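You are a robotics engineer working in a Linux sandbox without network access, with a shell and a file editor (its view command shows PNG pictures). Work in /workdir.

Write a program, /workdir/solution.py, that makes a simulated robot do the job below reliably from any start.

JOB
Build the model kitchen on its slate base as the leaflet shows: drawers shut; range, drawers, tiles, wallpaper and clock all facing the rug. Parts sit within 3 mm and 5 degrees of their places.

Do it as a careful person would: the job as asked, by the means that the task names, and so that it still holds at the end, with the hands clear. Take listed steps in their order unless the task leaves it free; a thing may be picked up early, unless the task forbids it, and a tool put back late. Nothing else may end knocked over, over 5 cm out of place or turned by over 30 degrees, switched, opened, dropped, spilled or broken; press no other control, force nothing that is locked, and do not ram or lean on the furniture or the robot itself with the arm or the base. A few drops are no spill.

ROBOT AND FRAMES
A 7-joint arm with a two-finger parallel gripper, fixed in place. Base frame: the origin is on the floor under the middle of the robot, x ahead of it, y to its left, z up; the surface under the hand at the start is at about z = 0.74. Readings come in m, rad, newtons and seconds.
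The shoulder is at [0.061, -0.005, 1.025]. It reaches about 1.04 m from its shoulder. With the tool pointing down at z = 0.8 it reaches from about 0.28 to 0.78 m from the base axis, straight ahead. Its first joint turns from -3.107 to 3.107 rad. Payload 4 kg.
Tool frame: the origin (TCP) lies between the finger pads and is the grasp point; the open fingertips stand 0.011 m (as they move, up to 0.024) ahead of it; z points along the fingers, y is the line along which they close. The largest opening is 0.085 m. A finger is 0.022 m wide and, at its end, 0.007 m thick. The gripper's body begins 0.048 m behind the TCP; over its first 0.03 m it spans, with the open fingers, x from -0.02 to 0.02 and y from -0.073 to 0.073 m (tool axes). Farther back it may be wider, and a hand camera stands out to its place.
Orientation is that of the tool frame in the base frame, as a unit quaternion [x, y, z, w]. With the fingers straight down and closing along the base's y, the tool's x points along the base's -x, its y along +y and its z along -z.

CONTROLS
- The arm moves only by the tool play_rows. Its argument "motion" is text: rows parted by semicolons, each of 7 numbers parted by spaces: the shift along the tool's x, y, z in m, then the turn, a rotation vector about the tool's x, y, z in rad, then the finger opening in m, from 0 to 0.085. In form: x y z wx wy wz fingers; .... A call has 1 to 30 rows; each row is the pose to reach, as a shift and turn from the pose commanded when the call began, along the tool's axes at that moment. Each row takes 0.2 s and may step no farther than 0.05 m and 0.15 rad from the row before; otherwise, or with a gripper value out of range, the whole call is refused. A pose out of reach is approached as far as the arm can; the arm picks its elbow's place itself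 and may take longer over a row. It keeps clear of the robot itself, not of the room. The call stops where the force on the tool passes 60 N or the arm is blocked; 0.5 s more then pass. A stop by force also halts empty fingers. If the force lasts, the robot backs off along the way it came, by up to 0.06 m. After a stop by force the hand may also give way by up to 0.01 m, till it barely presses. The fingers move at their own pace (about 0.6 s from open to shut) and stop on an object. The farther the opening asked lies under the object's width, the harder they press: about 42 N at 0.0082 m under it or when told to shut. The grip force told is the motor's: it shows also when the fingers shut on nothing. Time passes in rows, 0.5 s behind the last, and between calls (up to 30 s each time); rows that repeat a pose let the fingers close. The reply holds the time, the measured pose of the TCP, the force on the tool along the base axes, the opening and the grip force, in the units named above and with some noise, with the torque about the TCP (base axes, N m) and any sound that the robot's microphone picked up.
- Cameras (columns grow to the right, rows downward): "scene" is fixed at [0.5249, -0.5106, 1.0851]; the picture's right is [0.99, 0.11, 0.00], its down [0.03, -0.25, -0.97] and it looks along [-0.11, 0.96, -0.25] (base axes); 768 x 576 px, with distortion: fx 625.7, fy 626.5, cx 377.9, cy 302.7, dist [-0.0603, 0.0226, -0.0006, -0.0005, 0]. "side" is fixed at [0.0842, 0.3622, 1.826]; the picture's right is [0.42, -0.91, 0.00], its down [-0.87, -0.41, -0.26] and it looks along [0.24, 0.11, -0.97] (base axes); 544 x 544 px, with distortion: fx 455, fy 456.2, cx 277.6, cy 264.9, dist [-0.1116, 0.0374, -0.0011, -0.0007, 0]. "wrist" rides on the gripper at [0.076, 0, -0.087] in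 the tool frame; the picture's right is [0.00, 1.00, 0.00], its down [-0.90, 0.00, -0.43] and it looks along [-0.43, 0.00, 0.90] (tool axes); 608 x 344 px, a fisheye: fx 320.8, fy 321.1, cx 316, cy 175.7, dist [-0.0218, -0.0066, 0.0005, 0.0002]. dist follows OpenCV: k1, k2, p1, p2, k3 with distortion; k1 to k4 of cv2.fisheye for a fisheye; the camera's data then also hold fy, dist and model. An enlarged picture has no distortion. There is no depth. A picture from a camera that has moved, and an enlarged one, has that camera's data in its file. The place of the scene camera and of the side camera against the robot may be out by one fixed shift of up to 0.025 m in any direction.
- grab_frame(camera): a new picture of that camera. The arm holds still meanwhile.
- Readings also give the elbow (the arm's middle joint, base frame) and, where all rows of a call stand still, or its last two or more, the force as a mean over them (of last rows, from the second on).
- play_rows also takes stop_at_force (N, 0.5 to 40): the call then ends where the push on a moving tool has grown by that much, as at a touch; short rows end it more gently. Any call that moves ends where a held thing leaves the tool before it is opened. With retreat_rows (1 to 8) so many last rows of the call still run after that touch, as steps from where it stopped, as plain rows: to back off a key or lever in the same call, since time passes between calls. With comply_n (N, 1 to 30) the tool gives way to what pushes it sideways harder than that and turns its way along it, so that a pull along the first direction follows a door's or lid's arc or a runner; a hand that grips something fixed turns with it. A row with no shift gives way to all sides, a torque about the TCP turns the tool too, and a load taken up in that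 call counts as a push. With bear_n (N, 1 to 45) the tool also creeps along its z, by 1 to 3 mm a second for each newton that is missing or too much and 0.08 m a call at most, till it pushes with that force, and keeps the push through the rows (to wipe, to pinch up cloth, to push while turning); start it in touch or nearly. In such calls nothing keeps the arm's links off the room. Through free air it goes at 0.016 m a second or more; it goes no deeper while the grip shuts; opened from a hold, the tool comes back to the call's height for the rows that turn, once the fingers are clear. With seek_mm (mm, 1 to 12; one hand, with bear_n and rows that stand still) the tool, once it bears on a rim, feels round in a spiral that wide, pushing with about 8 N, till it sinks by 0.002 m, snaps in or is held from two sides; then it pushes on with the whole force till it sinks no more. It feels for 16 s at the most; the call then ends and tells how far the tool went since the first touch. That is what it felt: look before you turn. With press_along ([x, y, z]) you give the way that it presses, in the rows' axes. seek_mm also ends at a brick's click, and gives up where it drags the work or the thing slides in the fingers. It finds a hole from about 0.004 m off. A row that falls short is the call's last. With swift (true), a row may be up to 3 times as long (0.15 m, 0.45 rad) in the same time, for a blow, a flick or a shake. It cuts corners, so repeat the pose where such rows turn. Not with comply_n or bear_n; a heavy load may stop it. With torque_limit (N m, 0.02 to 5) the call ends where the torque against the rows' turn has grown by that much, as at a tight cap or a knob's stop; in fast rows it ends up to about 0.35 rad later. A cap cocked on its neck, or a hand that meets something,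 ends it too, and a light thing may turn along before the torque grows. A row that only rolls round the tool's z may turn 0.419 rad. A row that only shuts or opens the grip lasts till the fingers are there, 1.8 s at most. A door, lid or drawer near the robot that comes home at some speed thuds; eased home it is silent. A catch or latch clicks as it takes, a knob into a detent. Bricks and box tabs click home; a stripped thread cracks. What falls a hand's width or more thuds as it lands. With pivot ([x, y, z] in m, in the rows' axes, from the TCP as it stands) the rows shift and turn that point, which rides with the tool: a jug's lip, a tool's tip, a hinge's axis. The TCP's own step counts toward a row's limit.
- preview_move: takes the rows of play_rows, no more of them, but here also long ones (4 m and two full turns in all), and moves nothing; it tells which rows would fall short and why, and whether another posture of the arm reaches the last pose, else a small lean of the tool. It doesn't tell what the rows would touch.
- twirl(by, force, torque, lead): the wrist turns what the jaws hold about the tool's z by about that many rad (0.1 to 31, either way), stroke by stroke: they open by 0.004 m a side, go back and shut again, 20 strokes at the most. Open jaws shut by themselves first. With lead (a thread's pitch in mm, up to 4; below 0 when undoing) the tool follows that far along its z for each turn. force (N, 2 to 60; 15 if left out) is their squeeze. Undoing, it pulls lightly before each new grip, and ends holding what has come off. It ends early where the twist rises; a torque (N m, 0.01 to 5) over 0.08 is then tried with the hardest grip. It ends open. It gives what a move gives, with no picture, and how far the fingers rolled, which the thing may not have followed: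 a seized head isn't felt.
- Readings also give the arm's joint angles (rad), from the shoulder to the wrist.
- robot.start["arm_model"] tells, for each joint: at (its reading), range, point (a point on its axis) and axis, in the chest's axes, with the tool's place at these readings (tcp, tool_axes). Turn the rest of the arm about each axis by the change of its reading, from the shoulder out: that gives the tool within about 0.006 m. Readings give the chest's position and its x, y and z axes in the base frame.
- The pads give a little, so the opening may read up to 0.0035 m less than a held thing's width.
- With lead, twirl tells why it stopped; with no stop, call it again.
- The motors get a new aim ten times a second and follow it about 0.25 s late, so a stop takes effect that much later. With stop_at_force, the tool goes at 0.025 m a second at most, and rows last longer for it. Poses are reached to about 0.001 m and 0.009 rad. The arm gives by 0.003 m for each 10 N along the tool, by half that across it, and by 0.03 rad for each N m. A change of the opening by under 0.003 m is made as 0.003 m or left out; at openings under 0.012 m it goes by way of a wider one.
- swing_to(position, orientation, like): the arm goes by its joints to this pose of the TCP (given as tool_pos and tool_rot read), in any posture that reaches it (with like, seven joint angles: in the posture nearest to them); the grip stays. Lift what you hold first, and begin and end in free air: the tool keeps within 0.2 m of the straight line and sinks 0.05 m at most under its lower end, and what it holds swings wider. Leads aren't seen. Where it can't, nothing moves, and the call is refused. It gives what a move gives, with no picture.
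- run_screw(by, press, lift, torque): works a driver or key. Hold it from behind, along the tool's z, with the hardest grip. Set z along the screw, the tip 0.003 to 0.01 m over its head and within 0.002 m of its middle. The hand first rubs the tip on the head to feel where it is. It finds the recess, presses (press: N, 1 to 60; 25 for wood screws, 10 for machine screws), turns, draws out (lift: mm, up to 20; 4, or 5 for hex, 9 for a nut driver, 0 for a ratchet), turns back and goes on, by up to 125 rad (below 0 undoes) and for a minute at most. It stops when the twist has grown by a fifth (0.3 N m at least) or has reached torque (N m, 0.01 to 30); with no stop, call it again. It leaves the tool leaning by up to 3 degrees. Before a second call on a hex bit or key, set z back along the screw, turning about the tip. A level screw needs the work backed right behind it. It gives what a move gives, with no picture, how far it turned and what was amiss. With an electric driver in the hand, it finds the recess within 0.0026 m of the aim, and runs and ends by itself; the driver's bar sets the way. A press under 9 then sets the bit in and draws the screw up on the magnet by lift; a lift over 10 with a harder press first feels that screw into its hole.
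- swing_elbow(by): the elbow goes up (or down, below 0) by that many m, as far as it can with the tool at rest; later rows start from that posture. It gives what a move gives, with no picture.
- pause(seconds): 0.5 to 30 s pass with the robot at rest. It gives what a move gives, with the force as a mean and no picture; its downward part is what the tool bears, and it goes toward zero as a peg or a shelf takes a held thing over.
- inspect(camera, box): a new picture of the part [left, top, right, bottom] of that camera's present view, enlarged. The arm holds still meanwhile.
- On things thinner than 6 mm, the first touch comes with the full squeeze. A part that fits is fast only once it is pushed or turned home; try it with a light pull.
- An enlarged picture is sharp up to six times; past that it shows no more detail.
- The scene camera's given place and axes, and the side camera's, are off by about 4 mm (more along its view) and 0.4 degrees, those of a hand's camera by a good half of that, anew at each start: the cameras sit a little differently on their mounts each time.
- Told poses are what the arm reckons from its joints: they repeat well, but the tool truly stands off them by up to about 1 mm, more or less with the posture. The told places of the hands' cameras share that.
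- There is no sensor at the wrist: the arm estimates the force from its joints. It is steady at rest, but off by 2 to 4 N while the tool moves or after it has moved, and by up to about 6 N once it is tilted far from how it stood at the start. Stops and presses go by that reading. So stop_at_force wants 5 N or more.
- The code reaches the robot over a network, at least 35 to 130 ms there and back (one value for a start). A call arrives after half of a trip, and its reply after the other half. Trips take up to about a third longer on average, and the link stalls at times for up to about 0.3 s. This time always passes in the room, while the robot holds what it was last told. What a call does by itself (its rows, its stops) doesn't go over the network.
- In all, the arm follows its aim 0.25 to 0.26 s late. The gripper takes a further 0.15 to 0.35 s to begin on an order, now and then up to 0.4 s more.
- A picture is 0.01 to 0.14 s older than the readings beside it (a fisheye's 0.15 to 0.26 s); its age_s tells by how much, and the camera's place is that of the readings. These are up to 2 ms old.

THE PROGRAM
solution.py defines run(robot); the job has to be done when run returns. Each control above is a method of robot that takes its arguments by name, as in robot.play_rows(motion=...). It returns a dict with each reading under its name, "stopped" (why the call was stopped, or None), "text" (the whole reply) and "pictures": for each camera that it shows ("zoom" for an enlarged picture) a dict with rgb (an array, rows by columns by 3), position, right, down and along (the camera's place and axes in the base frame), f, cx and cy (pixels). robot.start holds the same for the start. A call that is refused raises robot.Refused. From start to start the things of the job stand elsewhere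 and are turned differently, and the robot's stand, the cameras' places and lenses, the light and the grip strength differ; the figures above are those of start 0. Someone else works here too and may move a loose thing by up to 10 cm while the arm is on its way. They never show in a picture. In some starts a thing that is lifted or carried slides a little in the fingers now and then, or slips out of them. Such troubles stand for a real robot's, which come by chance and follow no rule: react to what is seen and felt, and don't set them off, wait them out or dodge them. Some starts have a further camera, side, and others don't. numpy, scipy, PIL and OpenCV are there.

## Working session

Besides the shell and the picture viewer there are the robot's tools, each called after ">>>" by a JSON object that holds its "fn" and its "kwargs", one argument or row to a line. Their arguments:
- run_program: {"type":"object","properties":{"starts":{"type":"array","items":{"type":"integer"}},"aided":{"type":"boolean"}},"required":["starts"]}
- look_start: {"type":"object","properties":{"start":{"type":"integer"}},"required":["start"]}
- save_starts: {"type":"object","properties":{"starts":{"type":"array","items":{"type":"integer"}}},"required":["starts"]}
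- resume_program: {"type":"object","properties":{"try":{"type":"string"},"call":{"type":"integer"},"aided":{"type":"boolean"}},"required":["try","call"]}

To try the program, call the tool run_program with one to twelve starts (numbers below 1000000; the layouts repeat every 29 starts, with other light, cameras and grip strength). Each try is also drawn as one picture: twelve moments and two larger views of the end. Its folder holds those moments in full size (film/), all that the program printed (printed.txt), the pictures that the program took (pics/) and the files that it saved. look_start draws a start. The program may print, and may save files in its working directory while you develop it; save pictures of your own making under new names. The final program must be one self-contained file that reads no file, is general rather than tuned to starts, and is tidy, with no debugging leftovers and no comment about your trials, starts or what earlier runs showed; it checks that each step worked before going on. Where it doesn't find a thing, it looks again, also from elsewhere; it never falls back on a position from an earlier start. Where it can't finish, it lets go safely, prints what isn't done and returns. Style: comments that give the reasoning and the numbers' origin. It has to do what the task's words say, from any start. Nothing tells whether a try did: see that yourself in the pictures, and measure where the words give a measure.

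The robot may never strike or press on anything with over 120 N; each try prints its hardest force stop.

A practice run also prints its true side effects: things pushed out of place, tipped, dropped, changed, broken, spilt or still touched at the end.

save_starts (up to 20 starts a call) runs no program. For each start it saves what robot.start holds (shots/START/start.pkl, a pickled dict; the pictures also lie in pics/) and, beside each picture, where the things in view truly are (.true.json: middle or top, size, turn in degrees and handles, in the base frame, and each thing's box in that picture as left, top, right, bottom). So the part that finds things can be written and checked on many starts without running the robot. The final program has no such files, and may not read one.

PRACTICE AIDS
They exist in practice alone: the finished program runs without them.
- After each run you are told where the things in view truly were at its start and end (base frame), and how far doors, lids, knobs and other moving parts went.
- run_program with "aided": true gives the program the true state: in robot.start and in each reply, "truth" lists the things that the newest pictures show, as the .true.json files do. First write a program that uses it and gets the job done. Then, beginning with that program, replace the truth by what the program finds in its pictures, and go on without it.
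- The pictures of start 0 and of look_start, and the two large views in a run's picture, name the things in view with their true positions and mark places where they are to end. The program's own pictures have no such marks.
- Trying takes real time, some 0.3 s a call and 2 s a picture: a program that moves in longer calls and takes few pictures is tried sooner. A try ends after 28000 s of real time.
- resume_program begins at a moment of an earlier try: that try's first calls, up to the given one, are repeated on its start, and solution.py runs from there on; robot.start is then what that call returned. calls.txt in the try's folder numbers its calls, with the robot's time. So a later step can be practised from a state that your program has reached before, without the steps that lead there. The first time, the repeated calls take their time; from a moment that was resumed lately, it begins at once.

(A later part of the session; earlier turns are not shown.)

```bash
cd /workdir; cat src/i_hand.py src/j_build.py
```

```text
# ---------------------------------------------------------------- taking and setting down

SQUEEZE = 9 * MM  # under a part's width; gives the hardest grip
TOUCH = 8.0  # N; the estimate of the force wanders by 4 N while the arm moves
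SEEN = 0.5  # share of its edges that must show of a thing; chance gives up to 0.45
LIFT = EZ * 0.045
CLOSE_FIT = (2.5, 2, 1.5, 1, 0.8, 0.8)


class Lost(Trouble):
    """A thing is not where it was thought to be."""

    def __init__(self, thing, how, fallen=False):
        super().__init__(f"the {thing.kind.name} {how}")
        self.thing, self.fallen = thing, fallen


def traced(shape, T, view, others):
    """A copy of the shape with just those edges that this picture shows, exactly where it shows them.

    Fitted to a later picture, it tells how the thing has moved free of the model's own errors.
    """
    i, _, normal, offset, weight, _ = view.match(shape, T, 0.8 * MM, others)
    trace = copy.copy(shape)
    trace.p, trace.sharp, trace.planes = shape.p.copy(), np.zeros(len(shape.p), bool), []
    trace.p[i] += (normal * offset[:, None]) @ T[:3, :3]
    trace.sharp[i] = weight > 0.3
    return trace


def pad_slack(hold, shift, twist):
    """Slack (see refine) of a held thing, which can only slide and turn between the pads."""
    axis = np.abs(hold[1, :3])
    return np.r_[shift * np.sqrt(np.maximum(1 - axis ** 2, 0)) + 0.2 * MM * axis, twist * axis + 0.002]


class Handler(Scout):
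    """Takes things, carries them and sets them down, checking each step with the wrist camera."""

    def __init__(self, robot):
        super().__init__(robot)
        self.trace = None  # the held thing's edges as they were last seen
        self.way_back = []  # the poses by which the hand came in among the things

    def picture(self, X, half):
        view = self.arm.picture(X, half)
        if self.held:
            view.blockers.append((self.held.shape, view.tool @ self.hold))
        return view

    def view_of(self, thing, margin=0.012):
        return self.picture(thing.centre, min(thing.shape.radius + margin, 0.12))

    def fit(self, thing, views, T=None, reaches=CLOSE_FIT):
        """Measures a thing whose height is known. A panel stands in a slot, where it can lean."""
        T = thing.T if T is None else T
        slack, poses = level_slack(T, 3 * MM, 0.06 * (thing.kind.turns != ROUND or abs(T[2, 2]) < 0.9)), [T]
        if thing.kind in IN_RACK:
            slack, poses = (2 * MM, 0.5 * MM, 0, 0.01, 0, 0.005), [flat(*T[:3, 3], yaw_of(T)) @ spin(EX * lean * DEG) for lean in range(-2, 3)]
        fit = max((refine(thing.shape, U, views, reaches, slack, self.world.bodies(thing)) for U in poses), key=lambda fit: fit.share)
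        log(f"  fit#{len(SAVED) - 1} {thing.kind.name} {fit.share:.2f} {fit.length / MM:.0f}", (fit.T[:3, 3] - T[:3, 3]) / MM, f"{yaw_of(fit.T @ inv(T)) / DEG:.1f}", f"lean {fit.T[2, 1] / DEG:.2f}" if thing.kind in IN_RACK else "")  # DEV
        SAVED[-1].setdefault("fits", []).append((thing.kind.name, fit.T))  # DEV
        return fit

    def study(self, thing):
        """Measures a loose thing and its neighbours from two sides, which also tells its front from its back."""
        shape, front = thing.shape, -thing.T[:3, 1] if thing.kind.turns == 1 else np.cross(EZ, unit(thing.centre - SHOULDER))
        self.arm.tag = "study"  # DEV
        views = self.looks((around(thing.centre, shape.radius / 2), 0.17 + shape.radius, EZ + side * front, shape.radius + 0.04, [thing])
                           for side in (0.6, -0.6))
        poses = [thing.T] + [thing.T @ pose(shape.middle, turn(thing.T[2, :3] * np.pi)) @ pose(-shape.middle)] * (thing.kind.turns == 1)
        fit = max((self.fit(thing, views, T, (4, 3) + CLOSE_FIT) for T in poses), key=lambda fit: fit.evidence)
        if fit.share < SEEN:
            raise Lost(thing, "has been moved")
        thing.T = fit.T
        for other in self.world.things:
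            if other is not thing and other.kind in STOCK and other.place is None and np.linalg.norm(other.centre - thing.centre) < 0.11:
                fit = self.fit(other, views)
                if fit.share > 0.65 and fit.length > 5 * other.shape.radius:
                    other.T = fit.T

    def enter(self, T, **options):
        """A straight move in among the things, noted so that it can be undone."""
        self.way_back.append(self.arm.aim)
        self.move([T], **options)

    def back_out(self):
        while self.way_back:
            self.move([self.way_back.pop()], stride=0.02)

    def reach_for(self, thing, plan):
        """Brings the open fingers round the thing, looking at it again from each step on the way."""
        G, thing.T, views = plan.grasp.G, plan.source, []
        self.arm.tag = "take"  # DEV
        self.arm.grip = plan.opening
        self.go(moved(thing.T @ G, STRAIGHT_UP[-1]))
        above = apply(thing.T, thing.shape.corners)[:, 2].max() + 8 * MM - lowest([(hand(plan.opening), thing.T @ G)])
        for height in (min(above, 0.055), 0, None):
            views.append(self.view_of(thing))
            last = self.fit(thing, views[-1:])
            if last.share < SEEN or apart(last.T, thing.T)[0] > 3 * MM:
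                raise Lost(thing, "has been moved")
            thing.T = self.fit(thing, views).T
            if height is not None:
                self.enter(moved(thing.T @ G, EZ * height), **({} if height else {"stop_at_force": TOUCH}))

    def take(self, thing, plan):
        grasp = plan.grasp
        self.reach_for(thing, plan)
        self.arm.set_grip(grasp.width - SQUEEZE)
        view = self.view_of(thing)
        log("  gripped", round(self.arm.opening / MM, 1), grasp.width / MM, self.arm.reply["grasp_force"], self.arm.force)  # DEV
        if abs(self.arm.opening - grasp.width) > 3.5 * MM:
            raise Lost(thing, "is not in the fingers", True)
        if grasp.skew:
            hold = self.seek_hold(thing.shape, view, inv(aligned(grasp).G), (-8, -4, 0, 4), self.world.bodies(thing)).T
        else:  # it still stands on the table, which fixes its height and tilt
            fit = self.fit(thing, [view])
            if fit.share < SEEN:
                raise Lost(thing, "has tipped in the fingers", True)
            hold = inv(view.tool) @ fit.T
        self.world.things.remove(thing)
        self.held, self.hold, self.way_back = thing, hold, []
        self.trace = traced(thing.shape, view.tool @ hold, view, self.world.bodies())
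        self.move([moved(self.arm.aim, LIFT)])

    def seek_hold(self, shape, view, hold, slides, others):
        """The best fit in the tool frame, after sliding by about one of `slides` (mm) and turning either way."""
        tries = [moved(spin(EY * twist * DEG) @ hold, EZ * slide * MM) for slide in slides for twist in (0, -5, 5, -10, 10)]
        fit = max((refine(shape, view.tool @ T, [view], (2, 1.5, 1, 0.6, 0.4, 0.4), pad_slack(hold, 2 * MM, 0.04), others) for T in tries),
                  key=lambda fit: fit.share)
        SAVED[-1].setdefault("fits", []).append((self.held.kind.name, fit.T)) if self.held else None  # DEV
        return fit._replace(T=inv(view.tool) @ fit.T)

    def check_hold(self):
        """Notices whether the held thing has slid in the fingers, and by how much."""
        shape, others = self.held.shape, self.world.bodies()
        view = self.arm.picture(apply(self.arm.tool @ self.hold, shape.middle), min(shape.radius + 0.012, 0.12))
        if self.arm.opening < self.arm.grip + 3 * MM:
            raise Trouble(f"the {self.held.kind.name} has slipped out of the fingers")
        still = refine(self.trace, view.tool @ self.hold, [view], (0.4,), pad_slack(self.hold, 0.1 * MM, 0.001), others)
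        log(f"  held#{len(SAVED) - 1} {still.share:.2f}")  # DEV
        if still.share < 0.6:
            slid = self.seek_hold(self.trace, view, self.hold, (0, 2.5, 5, 7.5, 10), others)
            if slid.share > still.share + 0.15:
                D = slid.T @ inv(self.hold)  # DEV
                log(f"SLID {slid.share:.2f}", D[:3, 3] / MM, turn_of(D) / DEG)  # DEV
                self.hold = slid.T
            elif still.share < 0.45:
                raise Trouble(f"the {self.held.kind.name} does not show in the fingers")

    def steer(self, T, **options):
        """Moves the held thing to that pose, counting from where it is measured to be."""
        now = self.arm.tool @ self.hold
        small = apart(now, T)[1] < 0.008  # the arm would leave out such a turn
        self.enter(moved(self.arm.aim, T[:3, 3] - now[:3, 3]) if small else T @ inv(self.hold), **options)

    def square_up(self, T):
        """Steers to that pose with the last half degree put right too, by turning farther off and back."""
        for _ in range(2):
            w = turn_of(inv(T) @ self.arm.tool @ self.hold) * [1, 0, 1]
            if np.linalg.norm(w) > 0.004:
                self.steer(T @ spin(unit(w) * 0.025))
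            self.steer(T)

    def error(self, T):
        """How far the held thing is from that pose."""
        return (self.arm.tool @ self.hold)[:3, 3] - T[:3, 3]

    def lower(self, T):
        """Lowers the held thing to that pose and returns by how much it stays above it."""
        self.steer(moved(T, EZ * -0.5 * MM), pressing=True, stride=0.005)
        self.arm.pause()
        log("  lowered", self.error(T) / MM, self.arm.force)  # DEV
        return self.error(T)[2]

    def feel_in(self, T, depth, offsets):
        """Lowers the held thing to T, `depth` under the rim of its socket; if it stands on that, it hops to the next offset.

        The arm is soft, so it presses with 15 N at most.
        """
        up = self.arm.aim
        down = moved(up, -self.error(T) - EZ * 0.5 * MM)
        self.way_back.append(up)
        for k, offset in enumerate(offsets):
            hop = [moved(up, offsets[k - 1]), moved(up, offset)] if k else []
            self.move(hop + [moved(down, offset)], stride=0.004, pressing=True)
            self.arm.pause()
            log("  feel", offset / MM, self.error(T) @ T[:3, :3] / MM, self.arm.force)  # DEV
            if self.error(T)[2] < depth / 2:
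                return
        raise Trouble(f"the {self.held.kind.name} does not go into its place")

    def release(self, opening):
        thing, self.held = self.held, None
        thing.T = self.arm.tool @ self.hold
        self.world.things.append(thing)
        self.arm.set_grip(opening)

    def withdraw(self, thing, T):
        """Lifts the open hand off the thing, and measures on the way how that has come to rest."""
        views, self.way_back = [], []
        for height in (0.035, 0.05):
            self.move([moved(self.arm.aim, EZ * height)])
            views.append(self.view_of(thing))
        fit = self.fit(thing, views, T, (4, 3) + CLOSE_FIT)
        if fit.share < SEEN:
            raise Lost(thing, "did not stay where it was put", True)
        thing.T = fit.T

    def set_down(self, T, opening):
        thing = self.held
        self.arm.tag = "stage"  # DEV
        self.go(moved(T @ inv(self.hold), EZ * 0.025))
        for height in (0.012, 0.005):
            self.check_hold()
            self.steer(moved(T, EZ * height))
        self.lower(T)
        self.release(opening)
        self.withdraw(thing, T)

    def free_spots(self, thing, rest):
        """Places on the table with room for the thing, the roomiest and handiest first; its front faces the robot."""
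        found = []
        for x, y in itertools.product(np.arange(-0.4, 0.4, 0.02), np.arange(-0.16, 0.2, 0.02)):
            X = apply(self.base.T, (x, y, -BASE_HEIGHT))
            T = flat(*X, polar(pose(X))[0] - np.pi / 2) @ rest
            if self.world.inland(apply(T, thing.shape.corners)).min() > 0:
                room = self.world.clearance([(thing.shape, T)], 0.04, [thing])
                if room > 8 * MM:
                    found.append((abs(polar(T)[1] - 0.52) + 0.2 * np.linalg.norm(X - thing.centre) - 10 * room, T))
        spots = []
        for _, T in sorted(found, key=lambda entry: entry[0]):
            if len(spots) < 5 and all(apart(T, other)[0] > 0.05 for other in spots):
                spots.append(T)
        return spots

    def put_aside(self):
        """Sets the held thing down on the table, the right way up."""
        thing, G = self.held, inv(self.hold)
        thing.T = self.arm.tool @ self.hold
        grasp = Grasp(0, G, None, self.arm.opening, (), 0)
        rest = max(thing.kind.rests, key=lambda rest: rest[2, :3] @ thing.T[2, :3] + 0.5 * rest[2, 2])
        for spot in self.free_spots(thing, rest):
            poses = [pose(spot[:3, 3], turn(EZ * yaw) @ spot[:3, :3]) for yaw in np.arange(8) * np.pi / 4]
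            poses = [T for T in poses if self.world.clearance([(thing.shape, T)], 0.01) > 5 * MM]
            _, T, opening = easiest(self.world, thing, poses, grasp, grasp.width + np.array([0.012, 0.006]), STRAIGHT_UP)
            if T is not None:
                return self.set_down(T, opening)
        raise Trouble(f"no room to set the {thing.kind.name} down")


# ---------------------------------------------------------------- the leaflet's steps

class Place(NamedTuple):
    kind: Kind
    T: np.ndarray  # in the base's frame
    on: object  # the number of the place that it rests on; None for the base
    sink: float  # how far pegs or a slot take it in


def leaflet_places():
    places = []

    def add(kind, on, x, y, z, sink):
        places.append(Place(kind, (np.eye(4) if on is None else places[on].T) @ flat(x * MM, y * MM, z * MM), on, sink * MM))
        return len(places) - 1

    carcasses = [add(CARCASS, None, x, PEG_ROW + 2.3, 0, 7) for x in (-97, 97)]
    for carcass, shelf in itertools.product(carcasses, (9.1, 28.6, 48.1)):
        add(DRAWER, carcass, 0, -4, shelf, 43)
    for carcass in carcasses:
        add(WORKTOP, carcass, 0, -2.3, 68.6, 4.4)
    stove = add(RANGE, None, 0, PEG_ROW, 0, 7)
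    for kind, x in ((SCONES, -42), (LID, 6.2), (LID, 45.2)):
        add(kind, stove, x, 0.2, 71.5, 5.3)
    tiles = add(TILES, None, 0, TILE_SLOT, -16, 16)
    mantel = add(MANTEL, tiles, 0, 0, 122, 8)
    for kind, x, sink in ((PLANT, -64.9, 5.4), (VASE, -19.7, 5.4), (CLOCK, 60.2, 4.9)):
        add(kind, mantel, x, 0, 17.3, sink)
    add(WALL, None, 0, WALL_SLOT, -16, 16)
    return places


PLACES = leaflet_places()
PEG_PLAY = 0.3 * MM  # the holes are 0.5 mm wider than the pegs on each side
DRAWER_PLAY = 1.3 * MM  # between a drawer's sides and the shelf above
PEG_TRIES = np.vstack([np.zeros((1, 3)), lathe([(1.4 * MM, 0)], sides=6)[[0, 3, 1, 4, 2, 5]]])  # a peg's point finds a hole 1.3 mm off
PUSHING_TILT, PUSHING_GAP = 30 * DEG, 0.02  # the fingertips lead, and push at two points


class Fitter(Handler):
    """Puts parts on their pegs and drawers into their carcasses."""

    def part_at(self, number):
        return self.base if number is None else next((thing for thing in self.world.things if thing.place == number), None)

    def target(self, place):
        """Where the part is to go: with what it rests on, but using the pegs' play so that errors do not add up."""
        ideal = self.base.T @ place.T
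        if place.on is None:
            return ideal
        actual = self.part_at(place.on).T @ inv(PLACES[place.on].T) @ place.T
        return moved(actual, np.clip((ideal - actual)[:3, 3] / 2, -PEG_PLAY, PEG_PLAY) * [1, 1, 0] * (place.kind is not DRAWER))

    def shift(self, thing, T):
        """Notes a new pose of a thing, and of all that is built on it."""
        for number, place in enumerate(PLACES):
            if self.part_at(number) and self.part_at(place.on) is thing:
                self.shift(self.part_at(number), T @ inv(thing.T) @ self.part_at(number).T)
        thing.T = T

    def plan_for(self, thing, source, place):
        target, ups = self.target(place), [source[2, :3], EZ]
        if place.kind is not DRAWER:
            return plan_move(self.world, thing, source, target, grasps(thing.kind, ups))
        out = -target[:3, 1]
        for depth in (0.029, 0.023):  # the hand lets go of it half way in
            way = np.vstack([np.outer(np.linspace(0, depth + 0.012, 4), out), STRAIGHT_UP[1:] + out * (depth + 0.012)])
            plan = plan_move(self.world, thing, source, moved(target, out * (place.sink - depth)),
                             grasps(DRAWER, ups, pinches=PINCHES[DRAWER][:1]), way)
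            if plan:
                return plan
        return None

    def plan_stage(self, thing, place):
        """A move to a free spot that leaves the thing as nearly upright as can be, and handy for the next move."""
        kind, up = thing.kind, thing.T[2, :3]

        def handy(T):
            if T[2, 2] > 0.9:
                return self.plan_for(thing, T, place)
            rests = [rest for rest in kind.rests if rest[2, 2] > T[2, 2] + 0.5]
            return any(feasible(self.world, thing, T, grasps(kind, [T[2, :3], rest[2, :3]])) for rest in rests)

        for skews in ((0,), SKEWS):
            for rest in [rest for rest in kind.rests if rest[2, 2] > up[2] - 0.3]:
                options = feasible(self.world, thing, thing.T, grasps(kind, [up, rest[2, :3]], skews))
                spots = self.free_spots(thing, rest) if options else []
                for spot, yaw in itertools.product(spots, np.arange(1 if rest is kind.upright else 8) * np.pi / 4):
                    T = pose(spot[:3, 3], turn(EZ * yaw) @ spot[:3, :3])
                    plan = plan_move(self.world, thing, thing.T, T, options)
                    if plan and handy(plan.target):
                        return plan
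        return None

    def fetch(self, place):
        """Takes a loose part for that place, with a grasp that suits the place too."""
        loose = [thing for thing in self.world.all(place.kind) if thing.place is None]
        if not loose:
            raise Lost(Thing(place.kind, self.base.T), "has not been found", True)
        plans = [self.plan_for(thing, thing.T, place) for thing in loose]
        thing = loose[np.argmin([plan.cost if plan else 9 + polar(thing.T)[1] for plan, thing in zip(plans, loose)])]
        self.study(thing)
        for _ in range(4):
            plan = self.plan_for(thing, thing.T, place)
            if plan:
                log("plan", thing.kind.name, round(plan.cost, 2), plan.grasp.G[:3, 3] / MM, plan.grasp.G[:3, 2], plan.opening, plan.release)  # DEV
                self.take(thing, plan)
                return plan
            plan = self.plan_stage(thing, place)
            if not plan:
                break
            log("stage", round(plan.cost, 2), plan.grasp.G[:3, 2], plan.grasp.skew, plan.source[2, :3], plan.target[2, :3])  # DEV
            self.take(thing, plan)
            self.set_down(plan.target, plan.release)
        raise Trouble(f"no way to take the {thing.kind.name}")

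    def approach(self, place, seat, shifts):
        """Brings the held part to these shifts from its seat, measuring from each where its support is."""
        support, views = self.part_at(place.on), []
        self.go(moved(self.target(place) @ seat @ inv(self.hold), shifts[0]))
        for k, shift in enumerate(shifts):
            if k:
                self.steer(moved(self.target(place) @ seat, shift))
            self.check_hold()
            X = support.centre if support.shape.radius < 0.06 else self.target(place)[:3, 3]
            views.append(self.picture(X, min(support.shape.radius + 0.012, 0.1)))
            fit = self.fit(support, views)
            if fit.share < SEEN:
                raise Lost(support, "is not in its place", True)
            self.shift(support, fit.T)

    def seat(self, place, plan):
        thing, seat = self.held, inv(self.target(place)) @ plan.target
        self.arm.tag = "seat"  # DEV
        self.approach(place, seat, np.outer(place.sink + np.array([0.025, 0.01, 0.004]), EZ))
        target = self.target(place) @ seat
        self.feel_in(target, place.sink, PEG_TRIES)
        self.release(plan.release)
        self.withdraw(thing, target)
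        thing.T = thing.T @ inv(seat)

    def slide_in(self, place, plan):
        drawer, carcass, out = self.held, self.part_at(place.on), -self.target(place)[:3, 1]
        depth = place.sink - apart(self.target(place), plan.target)[0]
        mouth = flat(0, -place.sink, DRAWER_PLAY / 2)
        self.arm.tag = "drawer"  # DEV
        self.approach(place, mouth, [out * 0.012 + EZ * 0.04, out * 0.012 + EZ * 0.015, out * 0.005])
        # A carcass tips too easily for the arm to feel it, so the camera watches it after each short step.
        for inside in (0.003, 0.009, depth):
            T = self.target(place) @ mouth @ flat(0, inside, 0)
            self.steer(T, stride=0.004, stop_at_force=TOUCH)
            fit = self.fit(carcass, [self.view_of(carcass)])
            log("  inside", round(inside, 3), self.error(T) @ T[:3, :3] / MM, self.arm.force)  # DEV
            if fit.share < SEEN or apart(fit.T, carcass.T)[0] > 1.2 * MM or self.error(T) @ out > 1.5 * MM:
                raise Trouble("the drawer caught on the carcass")
        self.release(plan.release)
        self.way_back = []
        self.move([moved(self.arm.aim, out * 0.025)])
        self.push_shut(drawer, place)

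    def push_shut(self, drawer, place):
        carcass, shut = self.part_at(place.on), self.target(place)
        out, z = -shut[:3, 1], turn(EX * PUSHING_TILT) @ -EZ
        R = shut[:3, :3] @ np.c_[np.cross(EX, z), EX, z]
        R = max((R, R @ turn(EZ * np.pi)), key=lambda R: R[:, 1] @ self.arm.aim[:3, 1])
        corner = fingertip(PUSHING_GAP) * R[:, 2] + PAD_WIDTH / 2 * R[:, 0] * np.sign(R[2, 0])
        front = np.array([0, DRAWER.shape.lo[1], DRAWER.shape.middle[2]])
        self.arm.grip = PUSHING_GAP
        self.move([pose(apply(drawer.T, front) + out * 0.012 - corner, R)])
        if self.fit(drawer, [self.view_of(carcass, 0.03)]).share < SEEN:
            raise Lost(drawer, "has not stayed in the carcass", True)
        # The last 6 mm go by position: the base would slide at 6 N, before a stop could take effect.
        self.enter(pose(apply(shut, front) + out * 0.006 - corner, R), stride=0.005, stop_at_force=TOUCH)
        self.enter(pose(apply(shut, front) - out * 0.3 * MM - corner, R), stride=0.002, pressing=True)
        self.arm.pause()
        log("  pushed", apply(inv(shut), self.arm.tool[:3, 3] + corner) / MM - front / MM, self.arm.force)  # DEV
        drawer.T, views, self.way_back = shut, [], []
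        for shift in (out * 0.015, out * 0.015 + EZ * 0.06):
            self.move([moved(self.arm.aim, shift)])
            views.append(self.view_of(carcass))
        self.shift(carcass, self.fit(carcass, views).T)
        drawer.T = self.fit(drawer, views).T
```

```bash
cd /workdir; cat src/k_panel.py; cat solution.py; cat dev/sol_std.py; cat dev/head.py
```

```text
# ---------------------------------------------------------------- the two panels

RACK_SLOT_DEPTH, RACK_SLOT_WIDTH = 18.5 * MM, 8 * MM
# The camera is 76 mm off the pads. Gripped this near to its end, a panel shows it that end down to the foot.
FROM_END, NIP = 58 * MM, 5.5 * MM
SLOT_TRIES = np.array([0, 0.4, -0.4, 0.8, -0.8, 1.3, -1.3]) * MM  # a slot is 0.6 mm wider than its panel
PANEL_ROOM = 9 * MM  # by which the fingers open wider than a panel


def panel_grasp(kind, side, depth, skew=0.0):
    """The tool's pose on a panel's top edge, near the end on that side, and the gap that the panel fills.

    Fingers that lean forward by `skew` touch it with just the front pad's tip and along the back of its top.
    """
    length, half, height = kind.shape.hi
    lean, width = turn(EX * skew), 2 * half * np.cos(skew) + depth * np.sin(skew)
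    tip = np.array([side * (length - FROM_END), -half, height - depth]) + lean @ EY * width / 2
    R = lean @ np.c_[side * EX, -side * EY, -EZ]
    return pose(tip - R[:, 2] * fingertip(width), R), width


def nip_depth(kind, skew):
    """The depth at which the back pad overlaps the panel by NIP."""
    return (NIP + 2 * kind.shape.hi[1] * np.sin(skew)) / np.cos(skew)


class PanelFitter(Fitter):
    """Draws the panels from their rack and sets them into the base."""

    def fits_hand(self, poses, opening, panel):
        return all(joints(T) is not None for T in poses) and self.world.clearance([(hand(opening), T) for T in poses], 0.004, [panel]) > 2.5 * MM

    def fit_racked(self, panel, views, reaches=CLOSE_FIT):
        """Measures the rack and a panel in it, which may lean either way in its slot."""
        rack = self.world.all(RACK)[0]
        fit = self.fit(rack, views, reaches=reaches)
        if fit.share > SEEN and fit.length > 0.15:
            panel.T, rack.T = fit.T @ inv(rack.T) @ panel.T, fit.T
        fit = self.fit(panel, views, reaches=reaches)
        if fit.share < SEEN:
            raise Lost(panel, "has been moved")
        panel.T = fit.T

    def end_view(self):
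        """A picture of the held panel's end, from its top to its foot."""
        length, _, height = self.held.shape.hi
        return self.arm.picture(apply(self.arm.tool @ self.hold, (np.sign(self.hold[0, 0]) * (length - 0.015), 0, 0.75 * height)), 0.04)

    def grip_point(self):
        """The point of the held panel in the middle of what the pads cover."""
        tip = apply(inv(self.hold), EZ * fingertip(self.arm.opening))
        return np.array([tip[0], 0, (tip[2] + self.held.shape.hi[2]) / 2])

    def measure_panel(self, leans=(0,)):
        """Finds the held panel's pose in the fingers; tells whether it has moved between the pads.

        Edge-on, only its top and its near end show. Their long edges give its pose across the pads, and the
        short one at its foot tells how far its weight has swung it. How far it has slid takes a touch to tell.
        """
        view = self.end_view()
        if self.arm.opening < self.held.shape.hi[1] + 1.5 * MM:
            raise Trouble(f"the {self.held.kind.name} has slipped out of the fingers")
        grip = pose(self.grip_point())
        shape, side, before = transformed(self.held.shape, inv(grip)), np.sign(self.hold[0, 0]), view.tool @ self.hold @ grip
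        top, end = shape.p[:, 2] > shape.hi[2] - 0.1 * MM, side * shape.p[:, 0] > (side * shape.corners[:, 0]).max() - 0.1 * MM
        foot = shape.weighted(np.where(end & (shape.p[:, 2] < shape.lo[2] + 0.1 * MM), 4, end & ~top))
        across = np.array([0, (0.3 + 0.7 * (len(leans) > 1)) * MM, 0, 0.02, 0, 0.005])
        shape = shape.weighted(1 * (top != end))
        T = max((refine(shape, before @ spin(EX * lean * DEG), [view], (2.5, 1.2, 0.7), across) for lean in leans), key=lambda fit: fit.evidence).T
        twists = np.arange(-5, 13, 0.2)
        fits = [refine(foot, T @ spin(EY * -side * twist * DEG), [view], (0.7,), np.zeros(6)) for twist in twists]
        T = fits[np.argmax([fit.evidence / MM - 0.5 * abs(twist) for fit, twist in zip(fits, twists)])].T
        fit = refine(shape, refine(foot, T, [view], (0.7, 0.5), (0, 0, 0, 0, 0.003, 0)).T, [view], (0.7, 0.5, 0.5), across)
        D = inv(before) @ fit.T
        log(f"  panel#{len(SAVED) - 1} {fit.share:.2f} {fit.length / MM:.0f}", D[:3, 3] / MM, turn_of(D) / DEG, round(self.arm.opening / MM, 1))  # DEV
        SAVED[-1].setdefault("fits", []).append((self.held.kind.name, fit.T @ inv(grip)))  # DEV
        if fit.share < SEEN:
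            raise Trouble(f"the {self.held.kind.name} does not show in the fingers")
        self.hold = inv(view.tool) @ fit.T @ inv(grip)
        return abs(turn_of(D)[1]) > 0.8 * DEG

    def touch_down(self, T):
        """Presses the held panel onto what it stands on at that pose, which tells how deep in the fingers it is."""
        for _ in range(4):
            self.way_back.append(self.arm.aim)
            stopped = not self.arm.follow([moved(self.arm.aim, -self.error(T) - EZ * 3.5 * MM)], 0.004, True, stop_at_force=1.5 * TOUCH)
            self.arm.pause()
            above = self.error(T)[2]
            log("  touched", self.error(T) / MM, self.arm.force)  # DEV
            self.hold = self.hold @ pose(EZ * -above)
            if stopped or above > -2.5 * MM:
                return
        raise Trouble(f"the {self.held.kind.name} finds no footing")

    def pinch(self, panel, G, width, squeeze):
        """Comes down on the racked panel along the fingers, looks again, and grips it."""
        self.arm.grip = width + PANEL_ROOM
        views = []
        self.go(panel.T @ G @ pose(EZ * -0.06))
        for back in (0.035, 0.0):
            views.append(self.picture(apply(panel.T, G[:3, 3] + 0.03 * (G[:3, 0] - EZ)), 0.07))
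            self.fit_racked(panel, views)
            self.enter(panel.T @ G @ pose(EZ * -back), **({} if back else {"stop_at_force": TOUCH}))
        self.grip_panel(panel, G, width, squeeze)

    def grip_panel(self, panel, G, width, squeeze):
        self.arm.set_grip(width - squeeze)
        log("  gripped", round(self.arm.opening / MM, 1), width / MM, self.arm.reply["grasp_force"], self.arm.force)  # DEV
        if self.arm.opening < width - 2.5 * MM:
            raise Lost(panel, "is not in the fingers")
        self.world.things.remove(panel)
        self.held, self.hold, self.way_back = panel, inv(G), []

    def draw(self, upright):
        """Lifts the held panel out of its slot. It would wedge there, and take the rack along, if it leant by over 2 degrees."""
        top = self.held.shape.hi * [0, 0, 1]
        shift = apply(upright, top) - apply(self.arm.aim @ self.hold, top)
        self.move([moved(self.arm.aim, shift + EZ * z) for z in (0.002, RACK_SLOT_DEPTH + 0.005)], stride=0.004)

    def stand_out(self, panel, upright, side, depth):
        """Gets a panel into a deep grip that fingers parallel to it cannot get to in the rack.

        Leaning fingers twist it the more the deeper they grip. So they only nip its edge, and draw it up
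        and forward until it leans in the mouth of its slot. That holds its foot while they slide down it.
        """
        kind, half = panel.kind, panel.shape.hi[1]

        def notched(lean, inside=1.0, short=0.0):
            """Leaning over the slot's front rim, that far into the slot, or `short` of as far as it then goes."""
            inside = min(inside, (RACK_SLOT_WIDTH - 2 * half * np.cos(lean)) / np.sin(lean) - short)
            return upright @ pose((0, -RACK_SLOT_WIDTH / 2, RACK_SLOT_DEPTH), turn(EX * lean)) @ pose((0, half, -inside))

        def nip_fits(skew):
            G, width = panel_grasp(kind, side, nip_depth(kind, skew), skew)
            return self.fits_hand([panel.T @ G @ pose(EZ * -0.06), panel.T @ G, moved(upright @ G, EZ * 0.015)], width + PANEL_ROOM, panel)

        def slide_fits(lean):
            poses = [moved(notched(lean) @ panel_grasp(kind, side, d)[0], EZ * z) for d in (NIP, depth) for z in (0, 0.015)]
            return self.fits_hand(poses, 2 * half + PANEL_ROOM, panel)

        skew = next(filter(nip_fits, np.arange(6, 45) * DEG), None)
        freed = next(filter(slide_fits, np.arange(18, 26) * DEG), None)  # at less the tile panel would slip back down
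        if skew is None or freed is None:
            raise Trouble(f"no way to take the {kind.name}")
        lean = freed + 2 * DEG
        log("  nip", side, skew / DEG, lean / DEG)  # DEV
        G, width = panel_grasp(kind, side, nip_depth(kind, skew), skew)
        self.pinch(panel, G, width, width - 2 * half + 2 * MM)
        tilt = 0.0
        for stage in ([(1 * DEG, 17 * MM), (2 * DEG, 10 * MM), (3.5 * DEG, 6 * MM)], [(lean / 2, 4.5 * MM), (lean, 4.5 * MM)]):
            way = []
            for angle, inside in stage:
                # The nip is a hinge, and the fingers come parallel to the panel as that leans.
                self.hold = self.hold @ about(self.grip_point(), EX * skew * (angle - tilt) / lean)
                way.append(notched(angle, inside, MM) @ inv(self.hold))
                tilt = angle
            self.move(way, stride=0.005, pressing=True)
            self.measure_panel((-1.5, 0, 1.5))
            log("  notch", self.error(notched(angle, inside, MM)) @ upright[:3, :3] / MM, turn_of(inv(notched(angle)) @ self.arm.tool @ self.hold) / DEG, self.arm.force)  # DEV
        self.touch_down(notched(lean))
        snap(self, kind.name[:4] + "a", upright[:3, 3] + EZ * 0.08)  # DEV
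        self.release(2 * half + PANEL_ROOM)
        G, width = panel_grasp(kind, side, depth)
        self.move([notched(lean) @ G], stride=0.008)
        snap(self, kind.name[:4] + "b", upright[:3, 3] + EZ * 0.08)  # DEV
        self.grip_panel(panel, G, width, SQUEEZE)
        self.move([notched(freed, 4 * MM) @ G, moved(notched(freed) @ G, EZ * 0.015)], stride=0.004, pressing=True)
        self.measure_panel()
        snap(self, kind.name[:4] + "c", upright[:3, 3] + EZ * 0.08)  # DEV

    def fetch_panel(self, place):
        kind, rack, target = place.kind, self.world.all(RACK)[0], self.target(place)
        panel = self.world.all(kind)[0]
        self.arm.tag = "panel"  # DEV
        self.arm.grip = WIDE_OPEN
        X = apply(panel.T, 0.6 * kind.shape.hi * EZ)
        self.fit_racked(panel, self.looks((around(X, 0.04), 0.33, EZ + panel.T[:3, :3] @ (side, -0.9, 0), 0.17, [panel]) for side in (-0.5, 0.5)),
                        (5, 4, 3) + CLOSE_FIT)
        upright = rack.T @ pose((inv(rack.T) @ panel.T)[0, 3] * EX + IN_RACK[kind][:3, 3])
        # The end nearer to the robot first; the deeper the grip, the more it can slide before the panel is lost.
        sides = sorted((1, -1), key=lambda side: polar(moved(upright, side * 0.05 * upright[:3, 0]))[1])
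        for side, depth in itertools.product(sides, np.arange(32, 15, -4) * MM):
            G, width = panel_grasp(kind, side, depth)
            if self.fits_hand([target @ G, moved(target @ G, EZ * 0.05)], width + PANEL_ROOM, panel):
                break
        else:
            raise Trouble(f"no way to set the {kind.name} in")
        log("plan", kind.name, side, depth)  # DEV
        if self.fits_hand([panel.T @ G, moved(panel.T @ G, EZ * 0.06)], width + PANEL_ROOM, panel):
            self.pinch(panel, G, width, SQUEEZE)
            self.measure_panel()
            self.draw(upright)
        else:
            self.stand_out(panel, upright, side, depth)
        return panel

    def slanted(self, place, corner, depth, along, slant=1.0):
        """The pose of a long part whose corner is `depth` into the slot and `along` it, and whose other end is 6 mm higher."""
        side = np.sign(corner[0])
        return self.target(place) @ flat(side * along, 0, place.sink - depth) @ about(corner, EY * slant * 3 * MM / corner[0])

    def ease_in(self, place, corner, along):
        """Sets a long part in, one corner first and clear of the slot's end. It slides to that end, and the slot guides the rest."""
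        thing, last = self.held, self.slanted(place, corner, 4 * MM, along)
        self.feel_in(last, 4 * MM, np.outer(SLOT_TRIES, last[:3, 1]))
        end = -0.6 * MM * np.sign(along)
        for depth, along, slant in ((4 * MM, end, 1), (7 * MM, end, 0.7), (place.sink, 0, 0)):
            T = self.slanted(place, corner, depth, along, slant)
            self.enter(T @ inv(last) @ self.arm.aim, stride=0.002, pressing=True)
            self.arm.pause()
            log("  ease", round(depth / MM), self.error(T) @ T[:3, :3] / MM, turn_of(inv(T) @ self.arm.tool @ self.hold) / DEG, self.arm.force)  # DEV
            if self.error(T)[2] > 1.5 * MM + 0.15 * depth:
                snap(self, thing.kind.name[:4] + "stuck", T[:3, 3] + EZ * 0.05)  # DEV
                raise Trouble(f"the {thing.kind.name} stuck on its way in")
            last = T
        width = self.arm.opening
        self.release(width + PANEL_ROOM)
        wobble(self, thing, place, width)  # DEV
        self.withdraw(thing, self.target(place))
        snap(self, thing.kind.name[:4], self.base.T[:3, 3] + EZ * 0.08)  # DEV

    def slot_in(self, place):
        """Sets a panel into the base. The picture shows its corner and the slot side by side."""
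        corner, views, along = np.sign(self.hold[0, 0]) * self.held.shape.hi * EX, [], -3 * MM
        self.arm.tag = "slot"  # DEV
        behind = flat(0, 7.5 * MM, place.sink)  # on the strip of the base behind the slot
        self.go(moved(self.target(place) @ behind, EZ * 0.014) @ inv(self.hold), TABLE + 0.008, 0.014)
        self.measure_panel()
        for _ in range(4):
            views.append(self.picture(apply(self.target(place), 0.7 * corner + EZ * place.sink), 0.09))
            self.shift(self.base, self.fit(self.base, views).T)
            self.steer(moved(self.target(place) @ behind, EZ * 0.012))
            self.touch_down(self.target(place) @ behind)
            self.steer(moved(self.target(place) @ behind, EZ * 0.005))
            self.measure_panel()
            self.square_up(self.slanted(place, corner, -0.004, along))
            views.append(self.picture(apply(self.target(place), 0.7 * corner + EZ * place.sink), 0.09))
            self.shift(self.base, self.fit(self.base, views).T)
            if not self.measure_panel():
                self.steer(self.slanted(place, corner, -0.003, along))
                log("  corner", apply(inv(self.target(place)) @ self.arm.tool @ self.hold, corner) / MM - corner / MM, turn_of(inv(self.target(place)) @ self.arm.tool @ self.hold) / DEG)  # DEV
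                return self.ease_in(place, corner, along)
            self.steer(moved(self.slanted(place, corner, -0.014, along), self.target(place)[:3, 1] * 7.5 * MM))
        raise Trouble(f"the {self.held.kind.name} keeps sliding in the fingers")

    def cap(self, place):
        """Sets the mantel on the tile panel. It hides that from above, so the panel is measured from in front."""
        self.arm.tag = "mantel"  # DEV
        corner, along = np.sign(self.hold[0, 0]) * TILES.shape.hi * EX, 2 * MM
        front = -self.target(place)[:3, 1]
        self.approach(place, np.eye(4), [EZ * (place.sink + height) + front * 0.022 for height in (0.025, 0.008)])
        self.square_up(self.slanted(place, corner, -0.006, along))
        self.check_hold()
        self.steer(self.slanted(place, corner, -0.003, along))
        self.ease_in(place, corner, along)
exec(open('/workdir/dev/head.py').read())
def run(robot):
    b=restore(Builder,robot,'023_start3/cp_13.pkl')
    for t in b.world.things:
        if t is b.base or t.place is not None: t.T=moved(t.T,EZ*0.5*MM)
    if b.world.table is None:
        feet = np.vstack([apply(T, shape.corners) for shape, T in b.world.bodies()])
        b.world.table = ConvexHull(feet[feet[:, 2] < TABLE + 0.01, :2]).equations
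    try:
        for n in range(14,20):
            b.build(n); checkpoint(b,str(n))
    except Exception: log(traceback.format_exc())
    dump(b)
exec(open('/workdir/dev/head.py').read())
def run(robot):
    b=Builder(Counted(robot)); ROBOT.append(b)
    try:
        b.take_stock(); compare(b); checkpoint(b,'stock'); del SAVED[:]
        for n in range(20):
            b.complete(n); checkpoint(b,str(n))
    except Exception: log(traceback.format_exc())
    dump(b)
exec(open('/workdir/dev/lib.py').read())
START=int(os.getcwd().split('start')[-1]); LOG=open('log.txt','w'); ROBOT=[]
def log(*a):
    print(f"[{ROBOT[0].arm.reply['time_s']:.0f}]" if ROBOT else '',*a,file=LOG,flush=True)
def dump(b):
    pickle.dump(dict(pics=SAVED,M=b.arm.mount,B=b.base and b.base.T,things=[(t.kind.name,t.T,t.place) for t in b.world.things],fences=b.world.fences,tones=b.table_tones),open('log.pkl','wb'))
NAME={'model unit carcass':CARCASS,'model drawer':DRAWER,'model worktop':WORKTOP,'model range':RANGE,'model scone board':SCONES,'model hotplate lid':LID,'model tile panel':TILES,'model wallpaper wall':WALL}
def compare(b):
    out=[]
    for t in truth(START):
        k=NAME[t['name']]; c=np.array(t['centre'][:2]); m=min(b.world.all(k),key=lambda x:np.linalg.norm(x.centre[:2]-c),default=None)
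        if m is None: out.append(k.name[:4]+' MISSING'); continue
        d=np.linalg.norm(m.centre[:2]-c)/MM; a=wrap((yaw_of(m.T)-t['yaw']*DEG)*k.turns)/max(k.turns,1)/DEG
        if d>2.5 or abs(a)>2: out.append(f"{k.name[:4]} {d:.1f}mm {a:.0f}deg")
    log('COMPARE',out)
class Counted:
    """counts calls so that checkpoints can be resumed"""
    def __init__(s,r,n=0): s.r=r; s.n=n; s.start=r.start; s.Refused=r.Refused
    def __getattr__(s,k):
        f=getattr(s.r,k)
        def g(**kw):
            s.n+=1; return f(**kw)
        return g
KINDS={k.name:k for k in list(globals().values()) if isinstance(k,Kind)}
def checkpoint(b,name):
    a=b.arm; th=b.world.things
    st=dict(n=b.robot.n,things=[(t.kind.name,{k:v for k,v in t.__dict__.items() if k not in('kind','shape','support')},th.index(t.support) if getattr(t,'support',None) else None) for t in th],fences=b.world.fences,table=b.world.table,
            arm={k:getattr(a,k) for k in('lens','mount','offset','aim','grip','reply')},start=b.robot.start,
            b={k:v for k,v in b.__dict__.items() if k not in('robot','arm','world','base','held','trace')})
    pickle.dump(st,open(f'cp_{name}.pkl','wb')); log('CHECKPOINT',name,b.robot.n)
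def restore(cls,robot,path):
    st=pickle.load(open('/workdir/runs/'+path,'rb')); r=Counted(robot,st['n']); r.start=st['start']; b=cls(r); ROBOT.append(b)
    b.arm.__dict__.update(st['arm']); b.arm.note(st['arm']['reply']); b.__dict__.update(st['b']); b.world.fences=st['fences']; b.world.table=st.get('table',st['b'].get('table'))
    for n,d,_ in st['things']:
        t=b.world.add(KINDS.get(n) or Kind("scene camera", Shape([box(-80, 80, -80, 80, -350, 80)], step=20)),None); t.__dict__.update(d)
    for t,(_,_,k) in zip(b.world.things,st['things']):
        if k is not None: t.support=b.world.things[k]
    b.base=b.world.all(BASE)[0]
    return b
def snap(b,name,X,half=0.16,cam='scene'):
    p=b.robot.start['pictures'][cam]; d=X-p['position']; z=d@p['along']
    u=np.array([d@p['right'],d@p['down']])/z*p['f']+[p['cx'],p['cy']]; s=half/z*p['f']; W=np.array(p['rgb'].shape[1::-1])
    u=np.clip(u,s,W-s); r=b.robot.inspect(camera=cam,box=[int(v) for v in (*(u-s),*(u+s))])
    cv2.imwrite(f'my_{name}.png',r['pictures']['zoom']['rgb'][...,::-1])
def wobble(b,thing,place,width):
    T0=b.arm.aim; tg=b.base.T@place.T; side=np.sign((inv(tg)@T0)[0,0])
    def top():
        v=b.arm.picture(apply(b.arm.tool,(0.03,0,0.0)),0.035); X=np.array([[side*thing.shape.hi[0]-side*0.012,0,thing.shape.hi[2] if thing.kind in IN_RACK else 0.0173]])
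        sh=thing.shape.weighted((np.abs(thing.shape.p[:,2]-X[0,2])<1e-4).astype(int))
        f=max((refine(sh,tg@flat(0,y*MM,0),[v],(1,0.7,0.5),(0.1*MM,MM,0,0,0,0.003)) for y in np.arange(-5,5.1,1)),key=lambda f:f.share)
        return round((inv(tg)@f.T)[1,3]/MM,2),round(f.share,2)
    log('WOBBLE first',top(),'hand',apply(inv(tg),b.arm.tool[:3,3])[1]/MM)
    for off in (0,1.2,-1.2,2.2,-2.2,0):
        b.arm.set_grip(width-2*MM)
        b.move([moved(T0,tg[:3,1]*(off+2)*MM),moved(T0,tg[:3,1]*off*MM)] if off==0 else [moved(T0,tg[:3,1]*off*MM)],pressing=True) if 0 else b.move([moved(T0,tg[:3,1]*off*MM)],pressing=True)
        a=top(); b.arm.set_grip(width+14*MM); c=top(); b.arm.pause(3); log('WOBBLE',off,'held',a,'free',c,'later',top())
```

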